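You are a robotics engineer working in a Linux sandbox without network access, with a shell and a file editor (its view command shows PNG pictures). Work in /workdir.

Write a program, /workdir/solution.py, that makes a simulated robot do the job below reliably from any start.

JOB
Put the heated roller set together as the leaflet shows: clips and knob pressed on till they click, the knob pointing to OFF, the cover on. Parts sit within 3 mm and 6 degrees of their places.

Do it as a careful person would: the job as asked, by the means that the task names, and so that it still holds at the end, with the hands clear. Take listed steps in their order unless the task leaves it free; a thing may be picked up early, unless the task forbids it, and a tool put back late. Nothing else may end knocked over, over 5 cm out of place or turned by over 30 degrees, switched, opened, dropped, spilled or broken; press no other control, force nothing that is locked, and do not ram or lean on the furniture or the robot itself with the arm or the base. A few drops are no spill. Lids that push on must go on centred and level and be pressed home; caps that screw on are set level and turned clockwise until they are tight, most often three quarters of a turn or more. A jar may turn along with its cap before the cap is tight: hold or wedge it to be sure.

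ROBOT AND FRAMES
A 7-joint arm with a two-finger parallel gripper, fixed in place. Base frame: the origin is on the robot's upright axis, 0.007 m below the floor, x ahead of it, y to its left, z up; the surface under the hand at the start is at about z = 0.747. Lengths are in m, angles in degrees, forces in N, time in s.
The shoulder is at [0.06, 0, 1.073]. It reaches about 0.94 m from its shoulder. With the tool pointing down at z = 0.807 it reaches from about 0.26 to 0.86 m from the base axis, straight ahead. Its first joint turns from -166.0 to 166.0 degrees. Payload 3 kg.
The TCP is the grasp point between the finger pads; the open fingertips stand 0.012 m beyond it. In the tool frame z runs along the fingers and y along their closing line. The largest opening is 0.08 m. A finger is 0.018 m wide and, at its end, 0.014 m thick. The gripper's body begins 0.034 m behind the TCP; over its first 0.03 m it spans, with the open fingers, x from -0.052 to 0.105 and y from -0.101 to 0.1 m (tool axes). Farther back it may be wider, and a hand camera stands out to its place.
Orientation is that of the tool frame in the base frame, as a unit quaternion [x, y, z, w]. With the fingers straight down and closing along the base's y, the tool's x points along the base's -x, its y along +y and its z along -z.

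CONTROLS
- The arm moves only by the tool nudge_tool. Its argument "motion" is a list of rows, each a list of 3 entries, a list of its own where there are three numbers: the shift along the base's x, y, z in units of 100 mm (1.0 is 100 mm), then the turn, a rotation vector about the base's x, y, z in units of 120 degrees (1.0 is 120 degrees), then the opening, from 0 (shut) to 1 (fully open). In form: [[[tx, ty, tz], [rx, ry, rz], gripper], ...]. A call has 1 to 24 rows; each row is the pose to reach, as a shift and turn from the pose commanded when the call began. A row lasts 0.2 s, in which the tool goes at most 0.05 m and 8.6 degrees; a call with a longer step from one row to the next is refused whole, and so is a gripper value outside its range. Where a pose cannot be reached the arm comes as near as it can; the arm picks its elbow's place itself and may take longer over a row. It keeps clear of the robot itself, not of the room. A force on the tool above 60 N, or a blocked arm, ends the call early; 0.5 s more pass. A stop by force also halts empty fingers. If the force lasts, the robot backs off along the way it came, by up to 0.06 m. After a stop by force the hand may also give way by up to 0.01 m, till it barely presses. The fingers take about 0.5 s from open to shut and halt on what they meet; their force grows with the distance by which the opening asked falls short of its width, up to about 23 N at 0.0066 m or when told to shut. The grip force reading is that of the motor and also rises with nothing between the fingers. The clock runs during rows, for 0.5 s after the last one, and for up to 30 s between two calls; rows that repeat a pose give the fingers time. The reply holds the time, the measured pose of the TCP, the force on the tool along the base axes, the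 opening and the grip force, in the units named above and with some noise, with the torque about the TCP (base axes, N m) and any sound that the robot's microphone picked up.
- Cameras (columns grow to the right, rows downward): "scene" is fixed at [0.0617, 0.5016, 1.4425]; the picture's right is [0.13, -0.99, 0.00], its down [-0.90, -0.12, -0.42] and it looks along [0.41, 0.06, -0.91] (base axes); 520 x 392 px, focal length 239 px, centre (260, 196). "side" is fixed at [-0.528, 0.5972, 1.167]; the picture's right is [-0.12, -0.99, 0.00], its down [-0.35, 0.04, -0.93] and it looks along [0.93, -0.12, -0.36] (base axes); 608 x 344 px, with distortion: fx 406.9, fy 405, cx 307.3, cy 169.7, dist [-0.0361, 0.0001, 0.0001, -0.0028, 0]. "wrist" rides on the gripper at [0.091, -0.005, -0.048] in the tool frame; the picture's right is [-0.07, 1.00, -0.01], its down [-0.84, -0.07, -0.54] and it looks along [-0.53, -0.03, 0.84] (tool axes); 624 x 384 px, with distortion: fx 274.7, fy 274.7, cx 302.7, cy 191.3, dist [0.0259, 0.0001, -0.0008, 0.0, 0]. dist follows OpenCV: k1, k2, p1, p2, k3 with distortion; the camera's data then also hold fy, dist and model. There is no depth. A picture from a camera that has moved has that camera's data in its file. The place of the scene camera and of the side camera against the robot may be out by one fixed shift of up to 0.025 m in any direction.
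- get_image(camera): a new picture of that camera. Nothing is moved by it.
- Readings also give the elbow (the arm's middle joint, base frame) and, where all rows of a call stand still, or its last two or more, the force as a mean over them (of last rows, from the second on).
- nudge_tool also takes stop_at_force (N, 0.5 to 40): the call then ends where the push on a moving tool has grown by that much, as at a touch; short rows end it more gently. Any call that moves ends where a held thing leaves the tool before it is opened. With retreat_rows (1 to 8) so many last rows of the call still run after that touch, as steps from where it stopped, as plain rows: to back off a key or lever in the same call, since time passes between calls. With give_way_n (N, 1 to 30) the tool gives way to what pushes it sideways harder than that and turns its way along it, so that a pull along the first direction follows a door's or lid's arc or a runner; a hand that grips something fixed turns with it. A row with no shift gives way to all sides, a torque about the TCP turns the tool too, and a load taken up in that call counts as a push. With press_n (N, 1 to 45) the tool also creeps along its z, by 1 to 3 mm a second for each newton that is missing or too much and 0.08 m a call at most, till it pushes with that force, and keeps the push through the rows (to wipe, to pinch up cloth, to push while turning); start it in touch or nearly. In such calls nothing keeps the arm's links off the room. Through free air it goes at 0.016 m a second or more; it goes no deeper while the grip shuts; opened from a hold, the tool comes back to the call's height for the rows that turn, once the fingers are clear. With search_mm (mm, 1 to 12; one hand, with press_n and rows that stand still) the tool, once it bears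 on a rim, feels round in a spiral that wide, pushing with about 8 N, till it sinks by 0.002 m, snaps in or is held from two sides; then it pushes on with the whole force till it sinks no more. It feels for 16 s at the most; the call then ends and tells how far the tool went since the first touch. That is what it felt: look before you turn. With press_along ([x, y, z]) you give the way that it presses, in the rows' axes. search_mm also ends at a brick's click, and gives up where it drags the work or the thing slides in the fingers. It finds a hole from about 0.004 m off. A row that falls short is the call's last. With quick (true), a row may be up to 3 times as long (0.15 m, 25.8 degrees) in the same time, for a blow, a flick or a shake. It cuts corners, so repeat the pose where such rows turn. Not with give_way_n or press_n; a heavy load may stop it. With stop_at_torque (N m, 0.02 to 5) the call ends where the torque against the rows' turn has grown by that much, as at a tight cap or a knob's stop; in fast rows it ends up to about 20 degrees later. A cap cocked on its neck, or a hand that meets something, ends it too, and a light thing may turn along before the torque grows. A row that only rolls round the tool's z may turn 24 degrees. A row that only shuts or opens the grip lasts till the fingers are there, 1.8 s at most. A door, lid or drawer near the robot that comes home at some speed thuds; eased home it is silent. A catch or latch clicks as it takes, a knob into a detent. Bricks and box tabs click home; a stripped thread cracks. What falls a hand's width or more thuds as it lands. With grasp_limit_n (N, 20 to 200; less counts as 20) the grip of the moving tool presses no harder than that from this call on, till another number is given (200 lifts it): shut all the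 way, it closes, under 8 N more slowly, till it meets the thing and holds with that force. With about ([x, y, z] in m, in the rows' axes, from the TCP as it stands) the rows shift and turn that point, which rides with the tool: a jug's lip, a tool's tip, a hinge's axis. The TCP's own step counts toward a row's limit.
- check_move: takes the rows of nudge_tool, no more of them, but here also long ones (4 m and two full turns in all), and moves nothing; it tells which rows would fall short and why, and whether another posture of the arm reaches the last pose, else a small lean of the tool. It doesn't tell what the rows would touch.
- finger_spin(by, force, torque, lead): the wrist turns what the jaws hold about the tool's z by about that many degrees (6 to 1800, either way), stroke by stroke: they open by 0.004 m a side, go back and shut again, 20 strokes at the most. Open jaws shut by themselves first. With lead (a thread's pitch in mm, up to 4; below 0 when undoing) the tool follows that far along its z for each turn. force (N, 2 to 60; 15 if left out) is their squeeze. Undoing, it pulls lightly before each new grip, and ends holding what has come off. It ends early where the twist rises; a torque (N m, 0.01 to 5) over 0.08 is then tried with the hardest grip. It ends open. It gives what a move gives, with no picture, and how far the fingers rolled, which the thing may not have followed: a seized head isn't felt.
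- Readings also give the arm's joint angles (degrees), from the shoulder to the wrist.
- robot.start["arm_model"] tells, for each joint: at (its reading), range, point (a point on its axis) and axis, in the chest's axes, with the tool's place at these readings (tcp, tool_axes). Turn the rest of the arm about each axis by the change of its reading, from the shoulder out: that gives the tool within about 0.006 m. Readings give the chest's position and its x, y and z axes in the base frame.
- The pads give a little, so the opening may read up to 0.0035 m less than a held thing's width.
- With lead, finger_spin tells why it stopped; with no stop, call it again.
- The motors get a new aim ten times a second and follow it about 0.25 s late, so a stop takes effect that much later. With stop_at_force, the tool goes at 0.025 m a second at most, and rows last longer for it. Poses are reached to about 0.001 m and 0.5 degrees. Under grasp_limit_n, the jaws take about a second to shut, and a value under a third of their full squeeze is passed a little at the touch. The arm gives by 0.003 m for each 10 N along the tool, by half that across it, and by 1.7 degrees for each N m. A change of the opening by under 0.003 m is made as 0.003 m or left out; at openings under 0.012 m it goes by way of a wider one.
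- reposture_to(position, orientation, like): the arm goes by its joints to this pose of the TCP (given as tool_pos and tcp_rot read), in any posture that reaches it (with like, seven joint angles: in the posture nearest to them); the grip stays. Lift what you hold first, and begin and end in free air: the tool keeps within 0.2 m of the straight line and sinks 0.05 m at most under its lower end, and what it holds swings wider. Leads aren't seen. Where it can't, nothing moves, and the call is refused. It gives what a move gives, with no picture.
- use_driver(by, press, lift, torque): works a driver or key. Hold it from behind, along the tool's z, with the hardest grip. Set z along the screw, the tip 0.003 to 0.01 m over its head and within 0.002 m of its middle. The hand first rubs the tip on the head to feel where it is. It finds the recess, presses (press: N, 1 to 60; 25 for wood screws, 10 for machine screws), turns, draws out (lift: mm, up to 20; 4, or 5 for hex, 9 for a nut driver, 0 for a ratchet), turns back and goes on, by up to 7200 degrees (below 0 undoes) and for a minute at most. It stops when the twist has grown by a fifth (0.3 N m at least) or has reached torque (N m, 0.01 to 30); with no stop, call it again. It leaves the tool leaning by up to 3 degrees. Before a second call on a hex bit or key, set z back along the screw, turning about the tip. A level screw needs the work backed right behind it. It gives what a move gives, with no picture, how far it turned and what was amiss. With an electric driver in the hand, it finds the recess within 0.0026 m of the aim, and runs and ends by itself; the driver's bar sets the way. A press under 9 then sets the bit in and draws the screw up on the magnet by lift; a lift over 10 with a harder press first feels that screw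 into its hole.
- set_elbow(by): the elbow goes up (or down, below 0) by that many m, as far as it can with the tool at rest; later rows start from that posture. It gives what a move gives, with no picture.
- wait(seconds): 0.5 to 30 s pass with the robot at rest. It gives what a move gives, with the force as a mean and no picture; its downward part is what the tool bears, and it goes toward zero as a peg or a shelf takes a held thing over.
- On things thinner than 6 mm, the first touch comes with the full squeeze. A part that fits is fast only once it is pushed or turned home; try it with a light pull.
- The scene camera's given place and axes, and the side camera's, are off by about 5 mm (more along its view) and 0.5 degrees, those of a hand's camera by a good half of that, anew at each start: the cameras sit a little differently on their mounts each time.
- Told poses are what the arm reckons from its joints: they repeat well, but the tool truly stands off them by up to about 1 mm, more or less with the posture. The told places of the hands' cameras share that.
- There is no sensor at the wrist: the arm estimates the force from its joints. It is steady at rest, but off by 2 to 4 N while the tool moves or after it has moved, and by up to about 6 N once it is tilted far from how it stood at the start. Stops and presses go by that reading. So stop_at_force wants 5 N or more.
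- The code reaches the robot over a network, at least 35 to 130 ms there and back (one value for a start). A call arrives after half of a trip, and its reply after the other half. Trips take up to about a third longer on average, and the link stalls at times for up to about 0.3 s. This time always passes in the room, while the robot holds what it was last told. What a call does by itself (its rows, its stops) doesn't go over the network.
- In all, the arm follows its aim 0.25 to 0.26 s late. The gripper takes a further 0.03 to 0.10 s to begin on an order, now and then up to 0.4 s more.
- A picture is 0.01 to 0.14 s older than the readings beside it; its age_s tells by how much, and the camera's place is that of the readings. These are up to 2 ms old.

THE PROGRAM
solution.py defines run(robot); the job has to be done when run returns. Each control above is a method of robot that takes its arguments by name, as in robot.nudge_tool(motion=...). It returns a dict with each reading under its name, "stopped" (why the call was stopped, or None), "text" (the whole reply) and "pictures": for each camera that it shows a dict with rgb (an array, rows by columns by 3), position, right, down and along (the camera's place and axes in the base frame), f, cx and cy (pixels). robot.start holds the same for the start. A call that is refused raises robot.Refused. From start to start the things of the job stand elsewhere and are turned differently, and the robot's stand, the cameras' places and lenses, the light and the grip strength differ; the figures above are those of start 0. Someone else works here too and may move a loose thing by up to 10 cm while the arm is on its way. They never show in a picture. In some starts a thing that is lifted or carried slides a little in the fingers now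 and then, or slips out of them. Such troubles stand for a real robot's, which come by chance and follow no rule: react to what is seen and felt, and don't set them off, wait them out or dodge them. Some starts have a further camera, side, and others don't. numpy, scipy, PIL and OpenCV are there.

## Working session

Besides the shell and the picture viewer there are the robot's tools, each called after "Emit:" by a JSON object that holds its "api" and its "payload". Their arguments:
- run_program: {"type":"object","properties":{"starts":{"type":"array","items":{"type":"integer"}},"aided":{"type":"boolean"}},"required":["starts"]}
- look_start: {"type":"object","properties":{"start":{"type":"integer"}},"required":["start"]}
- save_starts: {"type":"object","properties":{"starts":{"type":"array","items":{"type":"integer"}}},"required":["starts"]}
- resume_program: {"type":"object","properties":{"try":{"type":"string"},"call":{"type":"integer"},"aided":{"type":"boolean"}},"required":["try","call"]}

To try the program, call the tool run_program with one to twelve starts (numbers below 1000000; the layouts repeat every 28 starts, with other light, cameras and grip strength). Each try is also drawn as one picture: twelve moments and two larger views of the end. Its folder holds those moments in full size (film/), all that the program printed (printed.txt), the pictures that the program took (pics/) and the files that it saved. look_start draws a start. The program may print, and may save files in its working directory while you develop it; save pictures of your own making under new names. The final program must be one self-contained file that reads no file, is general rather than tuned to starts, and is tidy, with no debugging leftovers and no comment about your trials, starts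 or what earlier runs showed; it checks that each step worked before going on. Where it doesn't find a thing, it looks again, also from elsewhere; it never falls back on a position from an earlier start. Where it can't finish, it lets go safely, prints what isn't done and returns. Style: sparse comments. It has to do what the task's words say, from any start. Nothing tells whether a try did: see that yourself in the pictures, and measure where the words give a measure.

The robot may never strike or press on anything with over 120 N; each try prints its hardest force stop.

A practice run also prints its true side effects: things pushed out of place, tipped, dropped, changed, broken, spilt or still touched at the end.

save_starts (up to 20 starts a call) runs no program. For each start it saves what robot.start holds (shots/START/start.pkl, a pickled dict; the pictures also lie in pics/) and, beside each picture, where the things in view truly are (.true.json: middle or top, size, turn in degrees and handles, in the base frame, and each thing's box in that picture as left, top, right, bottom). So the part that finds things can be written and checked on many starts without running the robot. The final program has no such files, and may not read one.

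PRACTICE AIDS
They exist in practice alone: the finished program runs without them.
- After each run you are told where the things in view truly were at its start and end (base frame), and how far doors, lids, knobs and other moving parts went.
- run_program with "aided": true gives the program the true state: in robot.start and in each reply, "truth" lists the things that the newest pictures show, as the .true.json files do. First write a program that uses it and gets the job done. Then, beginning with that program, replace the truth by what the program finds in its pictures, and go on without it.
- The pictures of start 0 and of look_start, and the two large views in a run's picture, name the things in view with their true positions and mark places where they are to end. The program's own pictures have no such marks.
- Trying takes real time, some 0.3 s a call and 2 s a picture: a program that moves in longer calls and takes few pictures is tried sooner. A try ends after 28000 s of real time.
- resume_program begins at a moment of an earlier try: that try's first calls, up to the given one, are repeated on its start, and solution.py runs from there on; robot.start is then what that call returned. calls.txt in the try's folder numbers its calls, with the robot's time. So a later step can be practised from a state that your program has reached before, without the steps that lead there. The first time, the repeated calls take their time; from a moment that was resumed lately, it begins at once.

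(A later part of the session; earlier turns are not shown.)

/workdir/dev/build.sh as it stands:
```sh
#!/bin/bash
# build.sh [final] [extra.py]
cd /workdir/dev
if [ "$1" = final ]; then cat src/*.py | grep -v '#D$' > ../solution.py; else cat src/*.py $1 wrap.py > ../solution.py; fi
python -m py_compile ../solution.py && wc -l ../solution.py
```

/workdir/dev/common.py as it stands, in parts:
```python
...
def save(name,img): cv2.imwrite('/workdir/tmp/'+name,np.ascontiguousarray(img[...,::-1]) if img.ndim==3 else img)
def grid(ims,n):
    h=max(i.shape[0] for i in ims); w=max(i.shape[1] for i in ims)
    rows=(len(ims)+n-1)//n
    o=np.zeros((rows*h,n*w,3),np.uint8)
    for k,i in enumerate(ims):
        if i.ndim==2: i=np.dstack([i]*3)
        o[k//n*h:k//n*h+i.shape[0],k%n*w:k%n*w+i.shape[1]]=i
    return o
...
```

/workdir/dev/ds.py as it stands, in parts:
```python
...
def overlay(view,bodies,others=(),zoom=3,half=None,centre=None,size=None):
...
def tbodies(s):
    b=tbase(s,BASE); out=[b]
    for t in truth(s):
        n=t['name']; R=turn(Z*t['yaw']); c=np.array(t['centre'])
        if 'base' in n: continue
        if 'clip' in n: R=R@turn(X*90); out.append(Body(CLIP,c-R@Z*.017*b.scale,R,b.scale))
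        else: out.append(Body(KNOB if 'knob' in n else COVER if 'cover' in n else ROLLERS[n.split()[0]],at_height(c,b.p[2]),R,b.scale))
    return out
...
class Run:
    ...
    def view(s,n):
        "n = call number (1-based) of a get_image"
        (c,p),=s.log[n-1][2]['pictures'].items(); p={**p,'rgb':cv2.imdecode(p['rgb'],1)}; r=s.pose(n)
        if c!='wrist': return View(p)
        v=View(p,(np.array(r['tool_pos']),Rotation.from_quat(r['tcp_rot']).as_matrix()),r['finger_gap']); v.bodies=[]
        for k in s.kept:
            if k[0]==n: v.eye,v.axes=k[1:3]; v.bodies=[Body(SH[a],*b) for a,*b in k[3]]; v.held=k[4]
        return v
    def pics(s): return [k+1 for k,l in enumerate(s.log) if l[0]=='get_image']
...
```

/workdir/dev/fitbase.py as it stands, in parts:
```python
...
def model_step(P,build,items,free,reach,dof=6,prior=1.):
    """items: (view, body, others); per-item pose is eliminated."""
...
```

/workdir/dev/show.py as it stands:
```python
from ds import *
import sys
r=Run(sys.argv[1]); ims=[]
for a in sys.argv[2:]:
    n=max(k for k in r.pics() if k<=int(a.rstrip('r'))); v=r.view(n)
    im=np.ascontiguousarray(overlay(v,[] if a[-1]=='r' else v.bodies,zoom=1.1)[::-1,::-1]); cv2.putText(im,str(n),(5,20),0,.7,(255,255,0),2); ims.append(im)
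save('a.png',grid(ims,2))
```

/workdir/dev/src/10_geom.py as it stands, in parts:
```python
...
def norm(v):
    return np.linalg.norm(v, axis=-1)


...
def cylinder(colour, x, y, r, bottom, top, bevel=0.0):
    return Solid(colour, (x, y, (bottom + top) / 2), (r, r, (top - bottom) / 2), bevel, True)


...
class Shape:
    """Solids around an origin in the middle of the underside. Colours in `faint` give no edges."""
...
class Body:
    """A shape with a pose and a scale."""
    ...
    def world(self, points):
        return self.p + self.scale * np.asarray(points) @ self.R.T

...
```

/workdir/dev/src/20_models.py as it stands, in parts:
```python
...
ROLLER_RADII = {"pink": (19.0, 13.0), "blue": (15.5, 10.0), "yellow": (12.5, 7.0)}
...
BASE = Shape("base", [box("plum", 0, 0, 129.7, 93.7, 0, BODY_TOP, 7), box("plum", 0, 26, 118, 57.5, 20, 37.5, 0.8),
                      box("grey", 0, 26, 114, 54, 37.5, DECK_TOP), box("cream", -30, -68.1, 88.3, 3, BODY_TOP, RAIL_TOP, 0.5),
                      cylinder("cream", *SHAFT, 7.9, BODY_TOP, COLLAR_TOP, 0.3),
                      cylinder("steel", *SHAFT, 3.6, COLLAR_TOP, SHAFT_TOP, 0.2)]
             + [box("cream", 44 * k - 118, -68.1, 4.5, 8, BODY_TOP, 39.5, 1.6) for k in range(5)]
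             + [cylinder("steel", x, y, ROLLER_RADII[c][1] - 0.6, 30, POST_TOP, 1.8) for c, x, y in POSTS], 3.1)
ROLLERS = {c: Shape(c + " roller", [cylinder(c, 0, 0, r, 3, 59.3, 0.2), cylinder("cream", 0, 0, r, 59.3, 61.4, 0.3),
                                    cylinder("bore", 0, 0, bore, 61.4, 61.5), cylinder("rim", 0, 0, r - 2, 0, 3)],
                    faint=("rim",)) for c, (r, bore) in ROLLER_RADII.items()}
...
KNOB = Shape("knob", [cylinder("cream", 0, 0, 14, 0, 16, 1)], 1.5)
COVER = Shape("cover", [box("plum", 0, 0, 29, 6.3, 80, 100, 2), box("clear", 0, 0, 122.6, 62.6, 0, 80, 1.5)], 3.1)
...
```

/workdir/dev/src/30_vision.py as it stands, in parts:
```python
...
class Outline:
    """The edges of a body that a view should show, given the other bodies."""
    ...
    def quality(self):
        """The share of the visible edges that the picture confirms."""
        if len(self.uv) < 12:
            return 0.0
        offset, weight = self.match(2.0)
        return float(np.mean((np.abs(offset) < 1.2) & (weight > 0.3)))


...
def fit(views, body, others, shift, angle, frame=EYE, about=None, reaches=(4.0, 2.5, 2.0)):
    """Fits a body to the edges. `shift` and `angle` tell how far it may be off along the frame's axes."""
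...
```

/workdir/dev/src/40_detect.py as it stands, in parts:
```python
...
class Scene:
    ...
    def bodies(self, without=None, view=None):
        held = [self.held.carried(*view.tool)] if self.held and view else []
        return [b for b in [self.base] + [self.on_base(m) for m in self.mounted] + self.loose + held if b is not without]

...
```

Emit:
{"api": "run_program", "payload": {"starts": [2,3,13,20,23,24], "aided": true}}

```text
start 2: the program ran to its end; ended at 959 s after 642 calls; force stops 0; side effects: the hand isn't clear of wr knob; picture: runs/012_start2/film.png
truly, at the start (base frame, m): plum roller base middle [0.545, 0.375, 0.772], turned 146.0 degrees; pink set roller middle [0.463, 0.571, 0.764], turned -32.0 degrees; blue set roller middle [0.267, 0.649, 0.764], turned 169.0 degrees; pink set roller middle [0.124, 0.578, 0.764], turned -116.0 degrees; pink set roller middle [0.276, 0.534, 0.764], turned -65.0 degrees; yellow set roller middle [0.511, 0.628, 0.764], turned -62.0 degrees; blue set roller middle [0.378, 0.57, 0.764], turned 1.0 degrees; yellow set roller middle [0.372, 0.315, 0.764], turned -61.0 degrees; blue set roller middle [0.293, 0.78, 0.764], turned -112.0 degrees; yellow set roller middle [0.585, 0.509, 0.764], turned 120.0 degrees; clear roller cover middle [0.931, 0.168, 0.782], turned 137.0 degrees; teal claw clip middle [0.75, 0.333, 0.745], turned 150.0 degrees; teal claw clip middle [0.723, 0.149, 0.745], turned 128.0 degrees; teal claw clip middle [0.754, 0.078, 0.745], turned -135.0 degrees; teal claw clip middle [0.664, 0.155, 0.745], turned 37.0 degrees; cream heat knob middle [0.332, 0.492, 0.742], turned 168.0 degrees
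truly, at the end (base frame, m): plum roller base middle [0.545, 0.375, 0.772], turned 146.0 degrees; pink set roller middle [0.584, 0.287, 0.799], turned -36.0 degrees; blue set roller middle [0.583, 0.351, 0.799], turned 134.0 degrees; pink set roller middle [0.448, 0.38, 0.799], turned -121.0 degrees; pink set roller middle [0.493, 0.348, 0.799], turned -100.0 degrees; yellow set roller middle [0.472, 0.427, 0.799], turned -36.0 degrees; blue set roller middle [0.538, 0.317, 0.799], turned -63.0 degrees; yellow set roller middle [0.546, 0.377, 0.799], turned -126.0 degrees; blue set roller middle [0.509, 0.402, 0.799], turned -148.0 degrees; yellow set roller middle [0.62, 0.327, 0.799], turned 40.0 degrees; clear roller cover middle [0.931, 0.168, 0.782], turned 137.0 degrees; teal claw clip middle [0.657, 0.377, 0.78], turned 146.0 degrees; teal claw clip middle [0.588, 0.424, 0.78], turned 145.0 degrees; teal claw clip middle [0.553, 0.448, 0.78], turned 145.0 degrees; teal claw clip middle [0.622, 0.401, 0.78], turned -35.0 degrees; cream heat knob middle [0.279, 0.49, 0.742], turned -9.0 degrees
Not done: the knob could not be put on: a part slipped out of the fingers

start 3: the program ran to its end; ended at 605 s after 407 calls; force stops 0; side effects: none; picture: runs/012_start3/film.png
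truly, at the start (base frame, m): plum roller base middle [0.515, 0.482, 0.775], turned -72.0 degrees; pink set roller middle [0.273, 0.518, 0.767], turned -26.0 degrees; blue set roller middle [0.238, 0.654, 0.767], turned 1.0 degrees; pink set roller middle [0.387, 0.685, 0.767], turned -101.0 degrees; pink set roller middle [0.152, 0.543, 0.767], turned 175.0 degrees; yellow set roller middle [0.205, 0.823, 0.767], turned 37.0 degrees; blue set roller middle [0.204, 0.439, 0.767], turned -164.0 degrees; yellow set roller middle [0.296, 0.366, 0.767], turned -40.0 degrees; blue set roller middle [0.281, 0.764, 0.767], turned 73.0 degrees; yellow set roller middle [0.15, 0.781, 0.767], turned -91.0 degrees; clear roller cover middle [0.841, 0.367, 0.786], turned -143.0 degrees; teal claw clip middle [0.638, 0.202, 0.747], turned 123.0 degrees; teal claw clip middle [0.695, 0.118, 0.747], turned -173.0 degrees; teal claw clip middle [0.374, 0.335, 0.747], turned -52.0 degrees; teal claw clip middle [0.537, 0.174, 0.747], turned -23.0 degrees; cream heat knob middle [0.452, 0.261, 0.744], turned -20.0 degrees
truly, at the end (base frame, m): plum roller base middle [0.517, 0.483, 0.775], turned -71.0 degrees; pink set roller middle [0.54, 0.582, 0.804], turned -39.0 degrees; blue set roller middle [0.5, 0.526, 0.804], turned -40.0 degrees; pink set roller middle [0.577, 0.473, 0.804], turned -127.0 degrees; pink set roller middle [0.596, 0.418, 0.804], turned 134.0 degrees; yellow set roller middle [0.515, 0.482, 0.804], turned -80.0 degrees; blue set roller middle [0.558, 0.527, 0.804], turned 169.0 degrees; yellow set roller middle [0.486, 0.571, 0.804], turned 39.0 degrees; blue set roller middle [0.53, 0.438, 0.804], turned 17.0 degrees; yellow set roller middle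 [0.545, 0.394, 0.804], turned -132.0 degrees; clear roller cover middle [0.841, 0.367, 0.786], turned -143.0 degrees; teal claw clip middle [0.451, 0.468, 0.783], turned 109.0 degrees; teal claw clip middle [0.465, 0.427, 0.783], turned -71.0 degrees; teal claw clip middle [0.423, 0.551, 0.783], turned 109.0 degrees; teal claw clip middle [0.437, 0.51, 0.783], turned 109.0 degrees; cream heat knob middle [0.452, 0.261, 0.744], turned -20.0 degrees
Not done: the knob could not be put on: there is no safe way to take it

start 13: the program ran to its end; ended at 795 s after 571 calls; force stops 0; side effects: the hand isn't clear of wr knob; picture: runs/012_start13/film.png
truly, at the start (base frame, m): plum roller base middle [0.544, 0.295, 0.788], turned 138.0 degrees; pink set roller middle [0.499, 0.502, 0.78], turned -23.0 degrees; blue set roller middle [0.226, 0.663, 0.78], turned -78.0 degrees; pink set roller middle [0.428, 0.646, 0.78], turned 167.0 degrees; pink set roller middle [0.269, 0.397, 0.78], turned -172.0 degrees; yellow set roller middle [0.229, 0.556, 0.78], turned -15.0 degrees; blue set roller middle [0.396, 0.549, 0.78], turned -116.0 degrees; yellow set roller middle [0.458, 0.436, 0.78], turned -45.0 degrees; blue set roller middle [0.29, 0.566, 0.78], turned -176.0 degrees; yellow set roller middle [0.539, 0.554, 0.78], turned -62.0 degrees; clear roller cover middle [0.796, 0.053, 0.799], turned -40.0 degrees; teal claw clip middle [0.58, 0.096, 0.76], turned -140.0 degrees; teal claw clip middle [0.595, -0.052, 0.76], turned 74.0 degrees; teal claw clip middle [0.642, -0.143, 0.76], turned -43.0 degrees; teal claw clip middle [0.464, 0.176, 0.76], turned -82.0 degrees; cream heat knob middle [0.357, 0.279, 0.758], turned -179.0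 degrees
truly, at the end (base frame, m): plum roller base middle [0.545, 0.296, 0.788], turned 138.0 degrees; pink set roller middle [0.573, 0.2, 0.816], turned -50.0 degrees; blue set roller middle [0.512, 0.327, 0.816], turned -118.0 degrees; pink set roller middle [0.446, 0.313, 0.816], turned -174.0 degrees; pink set roller middle [0.489, 0.275, 0.816], turned 161.0 degrees; yellow set roller middle [0.478, 0.358, 0.816], turned -13.0 degrees; blue set roller middle [0.531, 0.237, 0.816], turned 171.0 degrees; yellow set roller middle [0.614, 0.236, 0.816], turned -101.0 degrees; blue set roller middle [0.58, 0.266, 0.816], turned -173.0 degrees; yellow set roller middle [0.546, 0.297, 0.816], turned -147.0 degrees; clear roller cover middle [0.796, 0.053, 0.799], turned -40.0 degrees; teal claw clip middle [0.627, 0.311, 0.796], turned 138.0 degrees; teal claw clip middle [0.595, 0.34, 0.796], turned 138.0 degrees; teal claw clip middle [0.563, 0.368, 0.796], turned -42.0 degrees; teal claw clip middle [0.659, 0.283, 0.796], turned -42.0 degrees; cream heat knob middle [0.31, 0.49, 0.758], turned 49.0 degrees
Not done: the knob could not be put on: it was moved too often

start 20: the program ran to its end; ended at 309 s after 141 calls; force stops 0; side effects: none; picture: runs/012_start20/film.png
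truly, at the start (base frame, m): plum roller base middle [0.604, -0.147, 0.779], turned -10.0 degrees; pink set roller middle [0.687, 0.006, 0.771], turned -82.0 degrees; blue set roller middle [0.72, 0.139, 0.771], turned -59.0 degrees; pink set roller middle [0.602, 0.066, 0.771], turned -96.0 degrees; pink set roller middle [0.586, 0.198, 0.771], turned 95.0 degrees; yellow set roller middle [0.435, 0.12, 0.771], turned 94.0 degrees; blue set roller middle [0.385, -0.115, 0.771], turned -156.0 degrees; yellow set roller middle [0.685, 0.18, 0.771], turned 118.0 degrees; blue set roller middle [0.462, 0.066, 0.771], turned -76.0 degrees; yellow set roller middle [0.553, 0.269, 0.771], turned -144.0 degrees; clear roller cover middle [0.581, -0.376, 0.789], turned -26.0 degrees; teal claw clip middle [0.44, -0.289, 0.752], turned -150.0 degrees; teal claw clip middle [0.547, 0.073, 0.752], turned -154.0 degrees; teal claw clip middle [0.401, -0.23, 0.752], turned 68.0 degrees; teal claw clip middle [0.356, -0.152, 0.752], turned -138.0 degrees; cream heat knob middle [0.321, -0.408, 0.749], turned -174.0 degrees
truly, at the end (base frame, m): plum roller base middle [0.676, -0.146, 0.779], turned -11.0 degrees; pink set roller middle [0.606, -0.08, 0.806], turned -93.0 degrees; blue set roller middle [0.72, 0.139, 0.771], turned -59.0 degrees; pink set roller middle [0.602, 0.066, 0.771], turned -96.0 degrees; pink set roller middle [0.586, 0.198, 0.771], turned 95.0 degrees; yellow set roller middle [0.435, 0.12, 0.771], turned 94.0 degrees; blue set roller middle [0.385, -0.115, 0.771], turned -156.0 degrees; yellow set roller middle [0.685, 0.18, 0.771], turned 118.0 degrees; blue set roller middle [0.462, 0.066, 0.771], turned -76.0 degrees; yellow set roller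 middle [0.553, 0.269, 0.771], turned -144.0 degrees; clear roller cover middle [0.581, -0.376, 0.789], turned -26.0 degrees; teal claw clip middle [0.44, -0.289, 0.752], turned -150.0 degrees; teal claw clip middle [0.547, 0.073, 0.752], turned -154.0 degrees; teal claw clip middle [0.401, -0.23, 0.752], turned 68.0 degrees; teal claw clip middle [0.356, -0.152, 0.752], turned -138.0 degrees; cream heat knob middle [0.321, -0.408, 0.749], turned -174.0 degrees
Not done: the pink roller could not be put on: the part is not where it was

start 23: the program ran to its end; ended at 785 s after 469 calls; force stops 0; side effects: none; picture: runs/012_start23/film.png
truly, at the start (base frame, m): plum roller base middle [0.775, 0.153, 0.767], turned -70.0 degrees; pink set roller middle [0.592, 0.183, 0.759], turned 52.0 degrees; blue set roller middle [0.631, 0.426, 0.759], turned -90.0 degrees; pink set roller middle [0.566, 0.291, 0.759], turned 42.0 degrees; pink set roller middle [0.667, 0.337, 0.759], turned 20.0 degrees; yellow set roller middle [0.711, 0.588, 0.759], turned 72.0 degrees; blue set roller middle [0.775, 0.375, 0.759], turned -155.0 degrees; yellow set roller middle [0.578, 0.49, 0.759], turned -137.0 degrees; blue set roller middle [0.542, 0.11, 0.759], turned -48.0 degrees; yellow set roller middle [0.452, 0.394, 0.759], turned 43.0 degrees; clear roller cover middle [0.875, -0.156, 0.777], turned 93.0 degrees; teal claw clip middle [0.519, 0.157, 0.74], turned -90.0 degrees; teal claw clip middle [0.77, -0.227, 0.74], turned -113.0 degrees; teal claw clip middle [0.636, -0.325, 0.74], turned 32.0 degrees; teal claw clip middle [0.59, -0.265, 0.74], turned -92.0 degrees; cream heat knob middle [0.701, -0.081, 0.738], turned 5.0 degrees
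truly, at the end (base frame, m): plum roller base middle [0.775, 0.153, 0.767], turned -70.0 degrees; pink set roller middle [0.796, 0.246, 0.794], turned 42.0 degrees; blue set roller middle [0.789, 0.111, 0.794], turned -130.0 degrees; pink set roller middle [0.849, 0.093, 0.794], turned 62.0 degrees; pink set roller middle [0.832, 0.144, 0.794], turned -6.0 degrees; yellow set roller middle [0.803, 0.069, 0.794], turned 109.0 degrees; blue set roller middle [0.813, 0.195, 0.794], turned -150.0 degrees; yellow set roller middle [0.744, 0.234, 0.794], turned -41.0 degrees; blue set roller middle [0.758, 0.193, 0.794], turned -28.0 degrees; yellow set roller middle [0.773, 0.152, 0.794], turned -57.0 degrees; clear roller cover middle [0.875, -0.156, 0.777], turned 93.0 degrees; teal claw clip middle [0.686, 0.216, 0.774], turned -70.0 degrees; teal claw clip middle [0.699, 0.177, 0.774], turned 110.0 degrees; teal claw clip middle [0.727, 0.1, 0.774], turned 110.0 degrees; teal claw clip middle [0.713, 0.139, 0.774], turned 110.0 degrees; cream heat knob middle [0.747, 0.048, 0.767], turned -71.0 degrees
Not done: the cover could not be put on: there is no safe way to take it

start 24: the program ran to its end; ended at 736 s after 417 calls; force stops 0; side effects: the hand isn't clear of wr small3; picture: runs/012_start24/film.png
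truly, at the start (base frame, m): plum roller base middle [0.605, 0.468, 0.783], turned -145.0 degrees; pink set roller middle [0.412, 0.645, 0.775], turned 61.0 degrees; blue set roller middle [0.482, 0.328, 0.775], turned -115.0 degrees; pink set roller middle [0.19, 0.629, 0.775], turned -32.0 degrees; pink set roller middle [0.6, 0.676, 0.775], turned -43.0 degrees; yellow set roller middle [0.271, 0.569, 0.775], turned 99.0 degrees; blue set roller middle [0.485, 0.616, 0.775], turned -172.0 degrees; yellow set roller middle [0.308, 0.697, 0.775], turned 144.0 degrees; blue set roller middle [0.463, 0.555, 0.775], turned 20.0 degrees; yellow set roller middle [0.282, 0.773, 0.775], turned 58.0 degrees; clear roller cover middle [0.881, 0.287, 0.793], turned 140.0 degrees; teal claw clip middle [0.73, 0.263, 0.756], turned -29.0 degrees; teal claw clip middle [0.808, 0.098, 0.756], turned -21.0 degrees; teal claw clip middle [0.764, -0.021, 0.756], turned -88.0 degrees; teal claw clip middle [0.668, 0.18, 0.756], turned 122.0 degrees; cream heat knob middle [0.834, 0.198, 0.754], turned -96.0 degrees
truly, at the end (base frame, m): plum roller base middle [0.605, 0.468, 0.783], turned -145.0 degrees; pink set roller middle [0.612, 0.411, 0.81], turned 5.0 degrees; blue set roller middle [0.657, 0.442, 0.81], turned -124.0 degrees; pink set roller middle [0.568, 0.379, 0.81], turned -86.0 degrees; pink set roller middle [0.7, 0.473, 0.81], turned -38.0 degrees; yellow set roller middle [0.309, 0.489, 0.775], turned -57.0 degrees; blue set roller middle [0.568, 0.444, 0.81], turned -121.0 degrees; yellow set roller middle [0.308, 0.697, 0.775], turned 144.0 degrees; blue set roller middle [0.64, 0.494, 0.81], turned 70.0 degrees; yellow set roller middle [0.282,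 0.773, 0.775], turned 58.0 degrees; clear roller cover middle [0.881, 0.287, 0.793], turned 140.0 degrees; teal claw clip middle [0.73, 0.263, 0.756], turned -29.0 degrees; teal claw clip middle [0.808, 0.098, 0.756], turned -21.0 degrees; teal claw clip middle [0.764, -0.021, 0.756], turned -88.0 degrees; teal claw clip middle [0.668, 0.18, 0.756], turned 122.0 degrees; cream heat knob middle [0.834, 0.198, 0.754], turned -96.0 degrees
Not done: the yellow roller could not be put on: it was moved too often
```

```bash
cd /workdir/runs && for s in 2 3 13 20 23 24; do echo "== $s"; tail -1 012_start$s/notes.txt; grep -E 'SETBACK|lost|out of reach|REFUSED|thud|felt' 012_start$s/notes.txt | head -7 | cut -c1-140; awk '$1>29 && $2=="found"' 012_start$s/notes.txt | head -3; done; grep -A12 -m1 'plan knob' 012_start2/notes.txt | cut -c1-170;  grep -A6 -m1 'plan knob' 012_start13/notes.txt| cut -c1-170; grep -A6 -m1 'plan yellow' 012_start24/notes.txt| cut -c1-170
```

```text
== 2
642 real 1006 cpu 108
203 lost clip 1.16 0.33 B(0.1956 0.5743 0.7455 t90 y-43)
203 SETBACK clip the part is not where it was
235 SETBACK clip the part is not where it was
294 SETBACK clip the part is not where it was
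303 HEARD thud
304 SETBACK clip a part slipped out of the fingers
357 SETBACK clip a part slipped out of the fingers
203 found clip 2.73 B(0.1948 0.5769 0.7455 t90 y-128)
306 found clip 2.62 B(0.2227 0.5281 0.7515 t0 y2)
359 found clip 2.63 B(0.7527 0.1157 0.7455 t90 y26)
== 3
407 real 770 cpu 118
159 lost knob 0.32 0.84 B(0.4525 0.2610 0.7440 t0 y-21)
194 felt [0.6 -0.6 -0.5] [0.7 0.0 0.9] stopped in row 2: it sank and bears again, or is held from two sides; the commanded pose is now the m
201 lost knob 0.76 0.91 B(0.4524 0.2605 0.7440 t0 y-20)
310 lost knob 0.56 0.24 B(0.6939 0.6076 0.7440 t180 y0)
350 SETBACK clip the part is not where it was
381 SETBACK knob there is no safe way to take it
383 SETBACK knob there is no safe way to take it
169 found knob 1.94 B(0.4524 0.2605 0.7440 t0 y-20)
201 found knob 2.52 B(0.6939 0.6076 0.7440 t180 y0)
333 found knob 1.58 B(0.7841 0.5738 0.7499 t90 y129)
== 13
571 real 900 cpu 95
31 lost yellow roller 0.79 0.85 B(0.4584 0.4372 0.7803 t0 y0)
174 felt [-3.4 0.5 1.8] [0.5 1.2 1.4] stopped in row 2: it sank and bears again, or is held from two sides; the commanded pose is now the me
212 SETBACK clip the part is not where it was
37 found yellow roller 2.42 B(0.4582 0.4376 0.7803 t0 y-0)
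== 20
141 real 441 cpu 159
31 base lost 0.015 194 0.696
37 base lost 0.015 754 0.406
37 base lost 0.05 711 0.911
50 lost pink roller 0.86 0.92 B(0.6021 0.0657 0.7710 t0 y-0)
50 SETBACK pink roller the part is not where it was
57 lost pink roller 0.85 0.9 B(0.6022 0.0651 0.7710 t0 y-0)
57 SETBACK pink roller the part is not where it was
54 found pink roller 2.15 B(0.6022 0.0651 0.7710 t0 y-0)
61 found pink roller 2.13 B(0.6022 0.0650 0.7710 t0 y-0)
68 found pink roller 2.14 B(0.6022 0.0650 0.7710 t0 y-0)
== 23
469 real 903 cpu 167
99 lost knob 0.81 0.78 B(0.7003 -0.0812 0.7365 t0 y4)
161 lost knob 0.51 0.79 B(0.7003 -0.0809 0.7365 t0 y5)
245 lost knob 0.42 0.13 B(1.0056 -0.0937 0.7421 t90 y-122)
261 lost knob 0.78 0.87 B(0.7003 -0.0809 0.7365 t0 y5)
303 SETBACK clip the part is not where it was
357 base lost 0.015 229 0.965
377 lost knob 0.39 0.09 B(0.3953 0.3748 0.7421 t90 y-37)
115 found knob 2.08 B(0.7003 -0.0809 0.7365 t0 y5)
169 found knob 1.88 B(1.0056 -0.0937 0.7421 t90 y-122)
258 found knob 2.24 B(0.7003 -0.0809 0.7365 t0 y5)
== 24
417 real 921 cpu 266
33 lost knob 0.6 0.37 B(0.5197 0.8313 0.7594 t90 y49)
51 lost blue roller 0.85 1 B(0.4628 0.5549 0.7751 t0 y-0)
53 lost pink roller 0.78 0.94 B(0.4116 0.6448 0.7751 t0 y-0)
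53 lost blue roller 0.4 0.38 B(0.2839 0.3526 0.7608 t90 y-132)
149 SETBACK blue roller a part slipped out of the fingers
205 SETBACK blue roller the part is not where it was
30 found knob 2.09 B(0.5197 0.8313 0.7594 t90 y49)
51 found blue roller 1.69 B(0.2839 0.3526 0.7608 t90 y-132)
53 found blue roller 2.51 B(0.4626 0.5548 0.7751 t0 y0)
447 plan knob B(0.3316 0.4928 0.7430 t0 y172) P(r0.56 az61 z0.754 tw21 p0) 16 P(r0.54 az66 z0.754 tw30 p0) 0
452 gripped -1.2 [-0.5 -0.9 -0.4] [1.7 -0.8 -0.3]
456 held [-1.1 0.2 -0.0] -0 [-1.2 0.3 0.0] -0.5 [-7.1 -0.0 3.2] -9.6 [1.0, 1.0, 0.91]
458 halt stopped in row 6: the force on the tool changed by as much as was asked; the commanded pos [0.0 0.0 -0.2] [0.8 0.2 -0.1]
461 plan knob B(0.2796 0.4920 0.7430 t0 y-178) P(r0.54 az66 z0.754 tw26 p0) 16 P(r0.54 az66 z0.754 tw30 p0) 0
467 gripped -0.9 [-0.8 0.2 -0.3] [1.7 0.0 -0.9]
471 held [-0.7 -0.1 0.0] 0 [-1.0 -0.1 0.2] 0.2 [-5.9 -0.1 3.0] -7.1 [1.0, 1.0, 0.97]
472 halt stopped in row 6: the held thing left the tool; the commanded pose is now the measured one [-0.1 0.8 15.7] [2.1 -0.3 -1.3]
473 SETBACK knob a part slipped out of the fingers
476 found knob 2.52 B(0.2801 0.4913 0.7430 t0 y169)
477 plan knob B(0.2801 0.4913 0.7430 t0 y169) P(r0.54 az66 z0.754 tw14 p0) 16 P(r0.54 az66 z0.754 tw30 p0) 0
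482 gripped -0.9 [0.3 -0.3 0.0] [1.9 -0.6 -1.1]
486 held [-0.8 0.1 -0.0] 0 [-0.9 0.1 0.1] 0.1 [-5.2 0.0 2.5] -6.2 [1.0, 1.0, 1.0]
376 plan knob B(0.3573 0.2784 0.7581 t0 y-173) P(r0.41 az43 z0.769 tw9 p0) 16 P(r0.55 az63 z0.769 tw30 p0) 0
381 gripped -1.6 [-0.1 0.7 -0.3] [3.2 0.5 2.1]
385 held [-0.012 0.017 0.006] 0 [-0.8 0.0 0.7] 0.3 [-8.6 0.0 5.1] -17 [1.0, 1.0, 0.79]
389 plan knob B(0.3091 0.4894 0.7581 t0 y-138) P(r0.55 az63 z0.769 tw24 p0) 16 P(r0.55 az63 z0.769 tw30 p0) 0
395 gripped -1.3 [0.4 -0.7 -0.2] [1.6 -0.4 -0.9]
399 held [0.1 -0.1 0.0] 0 [-0.6 -0.2 0.7] 0.5 [-8.8 -0.0 5.3] -17 [0.97, 1.0, 0.8]
403 plan knob B(0.3098 0.4901 0.7581 t0 y-133) P(r0.55 az63 z0.769 tw14 p0) 16 P(r0.55 az63 z0.769 tw30 p0) 0
223 plan yellow roller B(0.2699 0.5707 0.7751 t0 y0) P(r0.61 az70 z0.798 tw20 p0) 16 P(r0.55 az63 z0.798 tw30 p0) 0
228 gripped -0.3 [0.6 -0.3 0.2] [1.6 0.5 1.9]
232 held [-0.6 0.1 -0.0] 0 [0.5 -0.0 -1.9] -1.5 [-0.9 0.0 0.6] 0.6 [0.8, 0.85, 0.83]
236 plan yellow roller B(0.3100 0.4906 0.7751 t0 y3) P(r0.55 az63 z0.798 tw15 p0) 16 P(r0.55 az63 z0.798 tw30 p0) 0
242 gripped -0.2 [0.0 0.2 0.0] [0.9 0.6 0.2]
246 held [-0.5 0.5 -0.0] 0 [0.6 0.6 -2.0] -1.6 [0.7 0.5 -2.0] -1.7 [0.83, 0.83, 0.84]
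250 plan yellow roller B(0.3089 0.4902 0.7751 t0 y18) P(r0.55 az63 z0.798 tw15 p0) 16 P(r0.55 az63 z0.798 tw30 p0) 0
```

```bash
cd /workdir/runs && awk '$1>=178 && $1<=201' 012_start3/notes.txt | grep -v halt| cut -c1-150; awk '$1>=158 && $1<=180' 012_start13/notes.txt | grep -v halt | cut -c1-150; awk '$1>=186 && $1<=204' 012_start2/notes.txt | cut -c1-150;  grep -h -B2 'left the tool' 012_start{2,24}/notes.txt | sed 's/the commanded pose is now the measured one//' | cut -c1-150; cd ../dev; cat > t.py <<'E'
from ds import *
ims=[]
for name,n,p in (('012_start20',57,(.602,.065,.771)),('012_start24',51,(.4628,.555,.775)),('012_start3',201,(.694,.6076,.744)),('012_start3',159,(.4525,.261,.744)),('012_start23',161,(.7,-.081,.7365)),('012_start13',31,(.4584,.437,.78))):
    v=Run(name).view(n); ims.append(overlay(v,v.bodies,half=70,centre=np.array(p),size=330))
r=Run('012_start24')
for n in r.pics()[8:10]: ims.append(overlay(r.view(n),[],half=50,centre=np.array([.834,.198,.754]),size=330))
save('a.png',grid(ims,4))
for s in (2,30,58,86): print([(b.p[:2].round(3).tolist()) for b in tbodies(s) if b.shape in (BASE,COVER,KNOB)])
E
python t.py
```

```text
178 held [-0.7 0.2 -0.0] 0 [0.2 0.1 -0.4] 0.4 [-0.3 -0.1 -0.1] 0.3 [0.51, 0.55, 0.59]
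180 held [0.9 -0.2 -0.0] 0 [3.5 -0.5 -1.0] 0.9 [2.2 -0.3 -0.3] 0.8 [0.56, 0.79, 0.66]
183 lowered [-0.2 -0.7 38.5] [-0.5 1.1 0.0]
185 held [-0.4 0.1 -0.0] 0 [0.1 0.1 -0.5] 0.3 [0.5 0.1 -1.8] -1.3 [0.86, 0.81, 0.87]
188 lowered [-0.5 -1.0 38.1] [0.8 -2.8 2.7]
190 held [0.3 -0.3 -0.0] 0 [0.9 -0.3 -0.4] 0.3 [0.7 -0.3 -0.1] 0.7 [0.8, 0.81, 0.8]
193 lowered [0.2 -0.5 38.8] [-0.7 -1.9 3.0]
194 felt [0.6 -0.6 -0.5] [0.7 0.0 0.9] stopped in row 2: it sank and bears again, or is held from two sides; the commanded pose is now the measured on
198 seated 1.7 [0.6 -0.9 0.0] -8.58e-10 0.881
199 plan clip B(0.3745 0.3350 0.7466 t90 y-52) P(r0.46 az47 z0.752 tw-9 p20) 16 P(r0.53 az69 z0.758 tw20 p-55) -55
201 lost knob 0.76 0.91 B(0.4524 0.2605 0.7440 t0 y-20)
201 found knob 2.52 B(0.6939 0.6076 0.7440 t180 y0)
158 held [-0.1 -0.1 -0.0] -0 [0.4 0.0 -1.5] -1.4 [0.4 0.0 -1.5] -1.4 [0.67, 0.82, 0.82]
160 held [0.6 -0.2 -0.0] 0 [2.9 0.1 -0.7] 1 [2.8 0.1 -0.6] 1 [0.65, 0.78, 0.78]
163 lowered [-0.6 0.9 40.6] [2.6 -0.9 -0.5]
165 held [-0.3 0.2 -0.0] 0 [-0.0 0.3 -0.2] 0.1 [-0.3 0.2 -0.0] 0.1 [0.79, 0.78, 0.79]
168 lowered [-0.0 0.6 40.9] [-0.6 1.6 1.8]
170 held [-0.4 -0.4 -0.0] 0 [0.1 -0.4 -0.3] 0.1 [-1.4 -0.2 0.4] -0.3 [0.8, 0.79, 0.7]
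173 lowered [-0.1 0.4 41.3] [-2.0 1.1 1.8]
174 felt [-3.4 0.5 1.8] [0.5 1.2 1.4] stopped in row 2: it sank and bears again, or is held from two sides; the commanded pose is now the measured one
178 seated 1.56 [-0.1 0.6 0.0] -1.85e-10 0.77
179 plan yellow roller B(0.2285 0.5562 0.7803 t0 y0) P(r0.58 az73 z0.804 tw17 p0) 16 P(r0.55 az41 z0.842 tw53 p-0) None
186 seated 1.33 [-1.0 0.8 0.0] -7.41e-11 0.909
187 plan clip B(0.7545 0.3334 0.7455 t90 y-137) P(r0.77 az26 z0.749 tw17 p0) 16 P(r0.59 az77 z0.749 tw60 p0) 0
192 gripped 1.5 [-0.6 -0.2 -0.6] [1.2 -1.4 0.0]
196 held [-1.9 -0.0 -0.0] 0 [-2.1 -0.0 0.0] 1.6 [8.3 0.0 0.3] 18.7 [0.21, 0.24, 0.42]
200 plan clip B(0.1956 0.5743 0.7455 t90 y-43) P(r0.59 az77 z0.752 tw-30 p20) 16 P(r0.57 az77 z0.756 tw20 p-55) -55
203 lost clip 1.16 0.33 B(0.1956 0.5743 0.7455 t90 y-43)
203 found clip 2.73 B(0.1948 0.5769 0.7455 t90 y-128)
203 SETBACK clip the part is not where it was
204 plan clip B(0.1948 0.5769 0.7455 t90 y-128) P(r0.59 az77 z0.749 tw65 p0) 16 P(r0.59 az77 z0.749 tw150 p0) 0
301 gripped -1 [0.6 -0.2 0.4] [1.1 -1.4 -0.4]
303 HEARD thud
303 halt stopped in row 5: the held thing left the tool;  [-250.1 90.3 -0.6] [1.0 -2.5 -0.8]
--
347 plan clip B(0.6707 0.1604 0.7455 t90 y-105) P(r0.63 az15 z0.752 tw-30 p20) 16 P(r0.57 az77 z0.756 tw20 p-55) -55
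354 gripped -0.2 [0.2 -0.2 0.1] [0.7 -0.3 -1.2]
356 halt stopped in row 7: the held thing left the tool;  [-0.8 0.0 -0.7] [1.2 -0.4 -1.9]
--
467 gripped -0.9 [-0.8 0.2 -0.3] [1.7 0.0 -0.9]
471 held [-0.7 -0.1 0.0] 0 [-1.0 -0.1 0.2] 0.2 [-5.9 -0.1 3.0] -7.1 [1.0, 1.0, 0.97]
472 halt stopped in row 6: the held thing left the tool;  [-0.1 0.8 15.7] [2.1 -0.3 -1.3]
--
552 gripped -1.2 [0.2 -0.2 0.3] [1.6 0.3 -1.2]
555 HEARD thud
555 halt stopped in row 2: the held thing left the tool;  [0.1 0.2 -0.2] [1.8 -0.1 -1.3]
--
142 plan blue roller B(0.4842 0.6169 0.7751 t0 y0) P(r0.75 az55 z0.798 tw20 p0) 16 P(r0.67 az41 z0.833 tw54 p-0) None
147 gripped -0.2 [-0.1 -0.1 -0.2] [0.4 -0.6 1.6]
148 halt stopped in row 4: the held thing left the tool;  [-0.4 -0.2 -57.3] [0.5 -0.5 -1.7]
[[0.545, 0.375], [0.931, 0.168], [0.332, 0.492]]
[[0.545, 0.375], [0.931, 0.168], [0.332, 0.492]]
[[0.545, 0.375], [0.931, 0.168], [0.332, 0.492]]
[[0.545, 0.375], [0.931, 0.168], [0.332, 0.492]]
```

View /workdir/tmp/a.png

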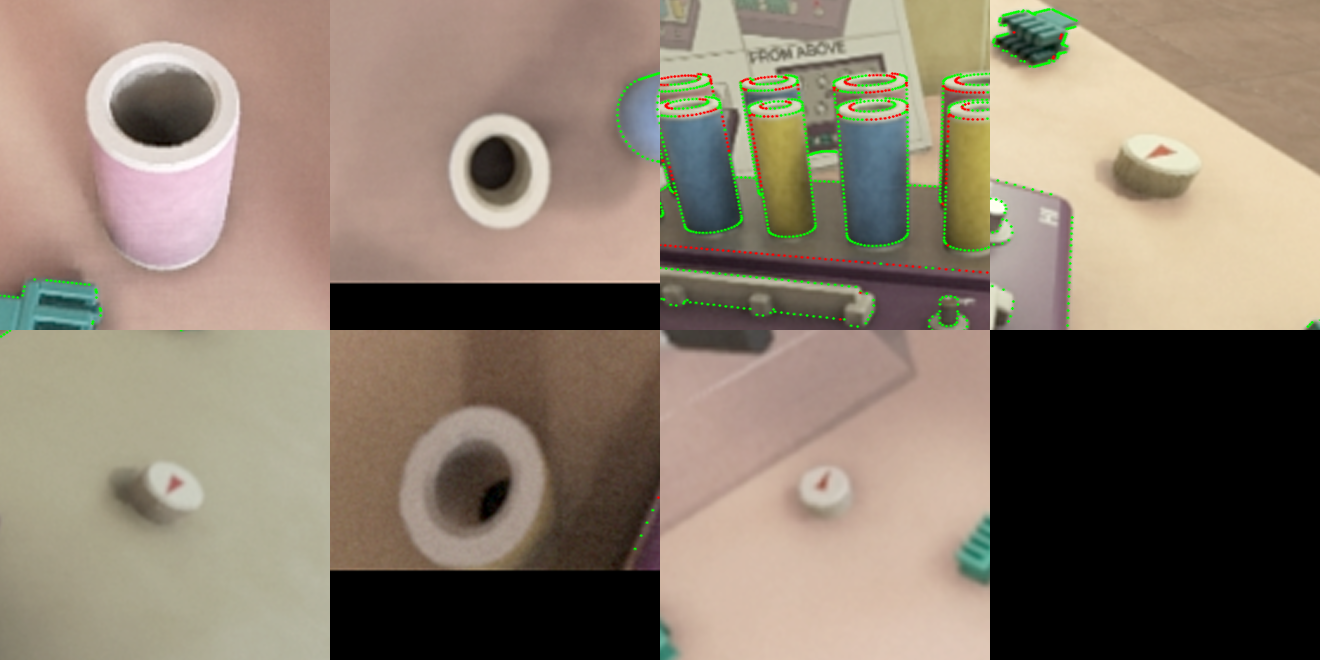

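```bash
cd /workdir/dev
cat > fitheld.py <<'E'
from fitbase import *
it={c:[] for c in ROLLERS}; ims=[]
for name in sorted(os.path.basename(d) for d in glob.glob('/workdir/runs/012_*')):
    r=Run(name); was=False
    for k,K in enumerate(r.kept):
        if K[4] and not was and 'roller' in K[3][-1][0]:
            v=r.view(K[0]); b=v.bodies[-1]; it[b.shape.colour].append((v,b,1))
            v=r.view(r.kept[k-1][0]); b=min(v.bodies,key=lambda q:norm((q.p-v.tool[0])[:2])); it[b.shape.colour].append((v,b,0))
        was=K[4]
def roller(c):
    def build(P):
        g=type('o',(),P)
        return Shape(c,[cylinder(c,0,0,g.r,g.z0,g.z1,.2),cylinder('cream',0,0,g.rr,g.z1,g.h,.3),cylinder('bore',0,0,g.ri,g.h,g.h+.02)],2.03)
    return build
for c,(r,ri) in ROLLER_RADII.items():
    P=dict(r=r,z0=3,z1=59.3,rr=r,h=61.4,ri=ri); build=roller(c); I=[(v,b,()) for v,b,_ in it[c]]
    for reach in (5,4,3,2,2,2):
        sh=build(P); I=[(v,fit([v],Body(sh,b.p,b.R,b.scale),(),[.002,.002,.00001],[.01,.01,.01],reaches=(reach,)),()) for v,b,_ in I]
        P,sd=model_step(P,build,I,list(P),reach,np.array([.002,.002,.00002,.05,.05,2]),1)
    print(c,P,np.round([Outline(v,b).quality() for v,b,_ in I],2)[::2])
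    print('  shift',np.mean([(b.p-o[1].p)@v.tool[1]*1e3 for (v,b,_),o in zip(I,it[c])][::2],0),np.mean([(b.p-o[1].p)@v.tool[1]*1e3 for (v,b,_),o in zip(I,it[c])][1::2],0))
    if c!='blue': ims+=[overlay(I[k][0],[I[k][1]],half=95,size=440,centre=I[k][1].world(Z*.037)) for k in (0,6,12)]
save('a.png',grid(ims,3))
E
python fitheld.py
```

```text
pink {'r': 19.332, 'z0': 3.157, 'z1': 59.268, 'rr': 19.211, 'h': 61.195, 'ri': 12.953} [0.72 0.75 0.84 0.94 0.97 0.97 0.88 0.76 0.77 0.79 0.82 0.81 0.8  0.9  0.88 0.89 0.9 ]
  shift [-0.283  0.021  0.002] [-0.24   0.065  0.005]
blue {'r': 15.842, 'z0': 3.54, 'z1': 59.355, 'rr': 15.768, 'h': 61.155, 'ri': 9.849} [0.87 0.85 0.88 0.92 0.95 0.86 0.77 0.78 0.81 0.67 0.88 0.83 0.88 0.85 0.81 0.83]
  shift [-0.218  0.02   0.025] [-0.234  0.023  0.007]
yellow {'r': 12.766, 'z0': 3.981, 'z1': 59.592, 'rr': 12.691, 'h': 61.416, 'ri': 6.834} [0.73 0.83 0.87 0.9  0.92 0.94 0.72 0.85 0.72 0.87 0.89 0.86 0.87 0.86 0.9  0.84 0.89 0.84 0.86 0.86 0.84 0.87 0.87 0.89 0.88 0.79 0.72]
  shift [ 0.312 -0.041 -0.046] [-0.05   0.066 -0.003]
```

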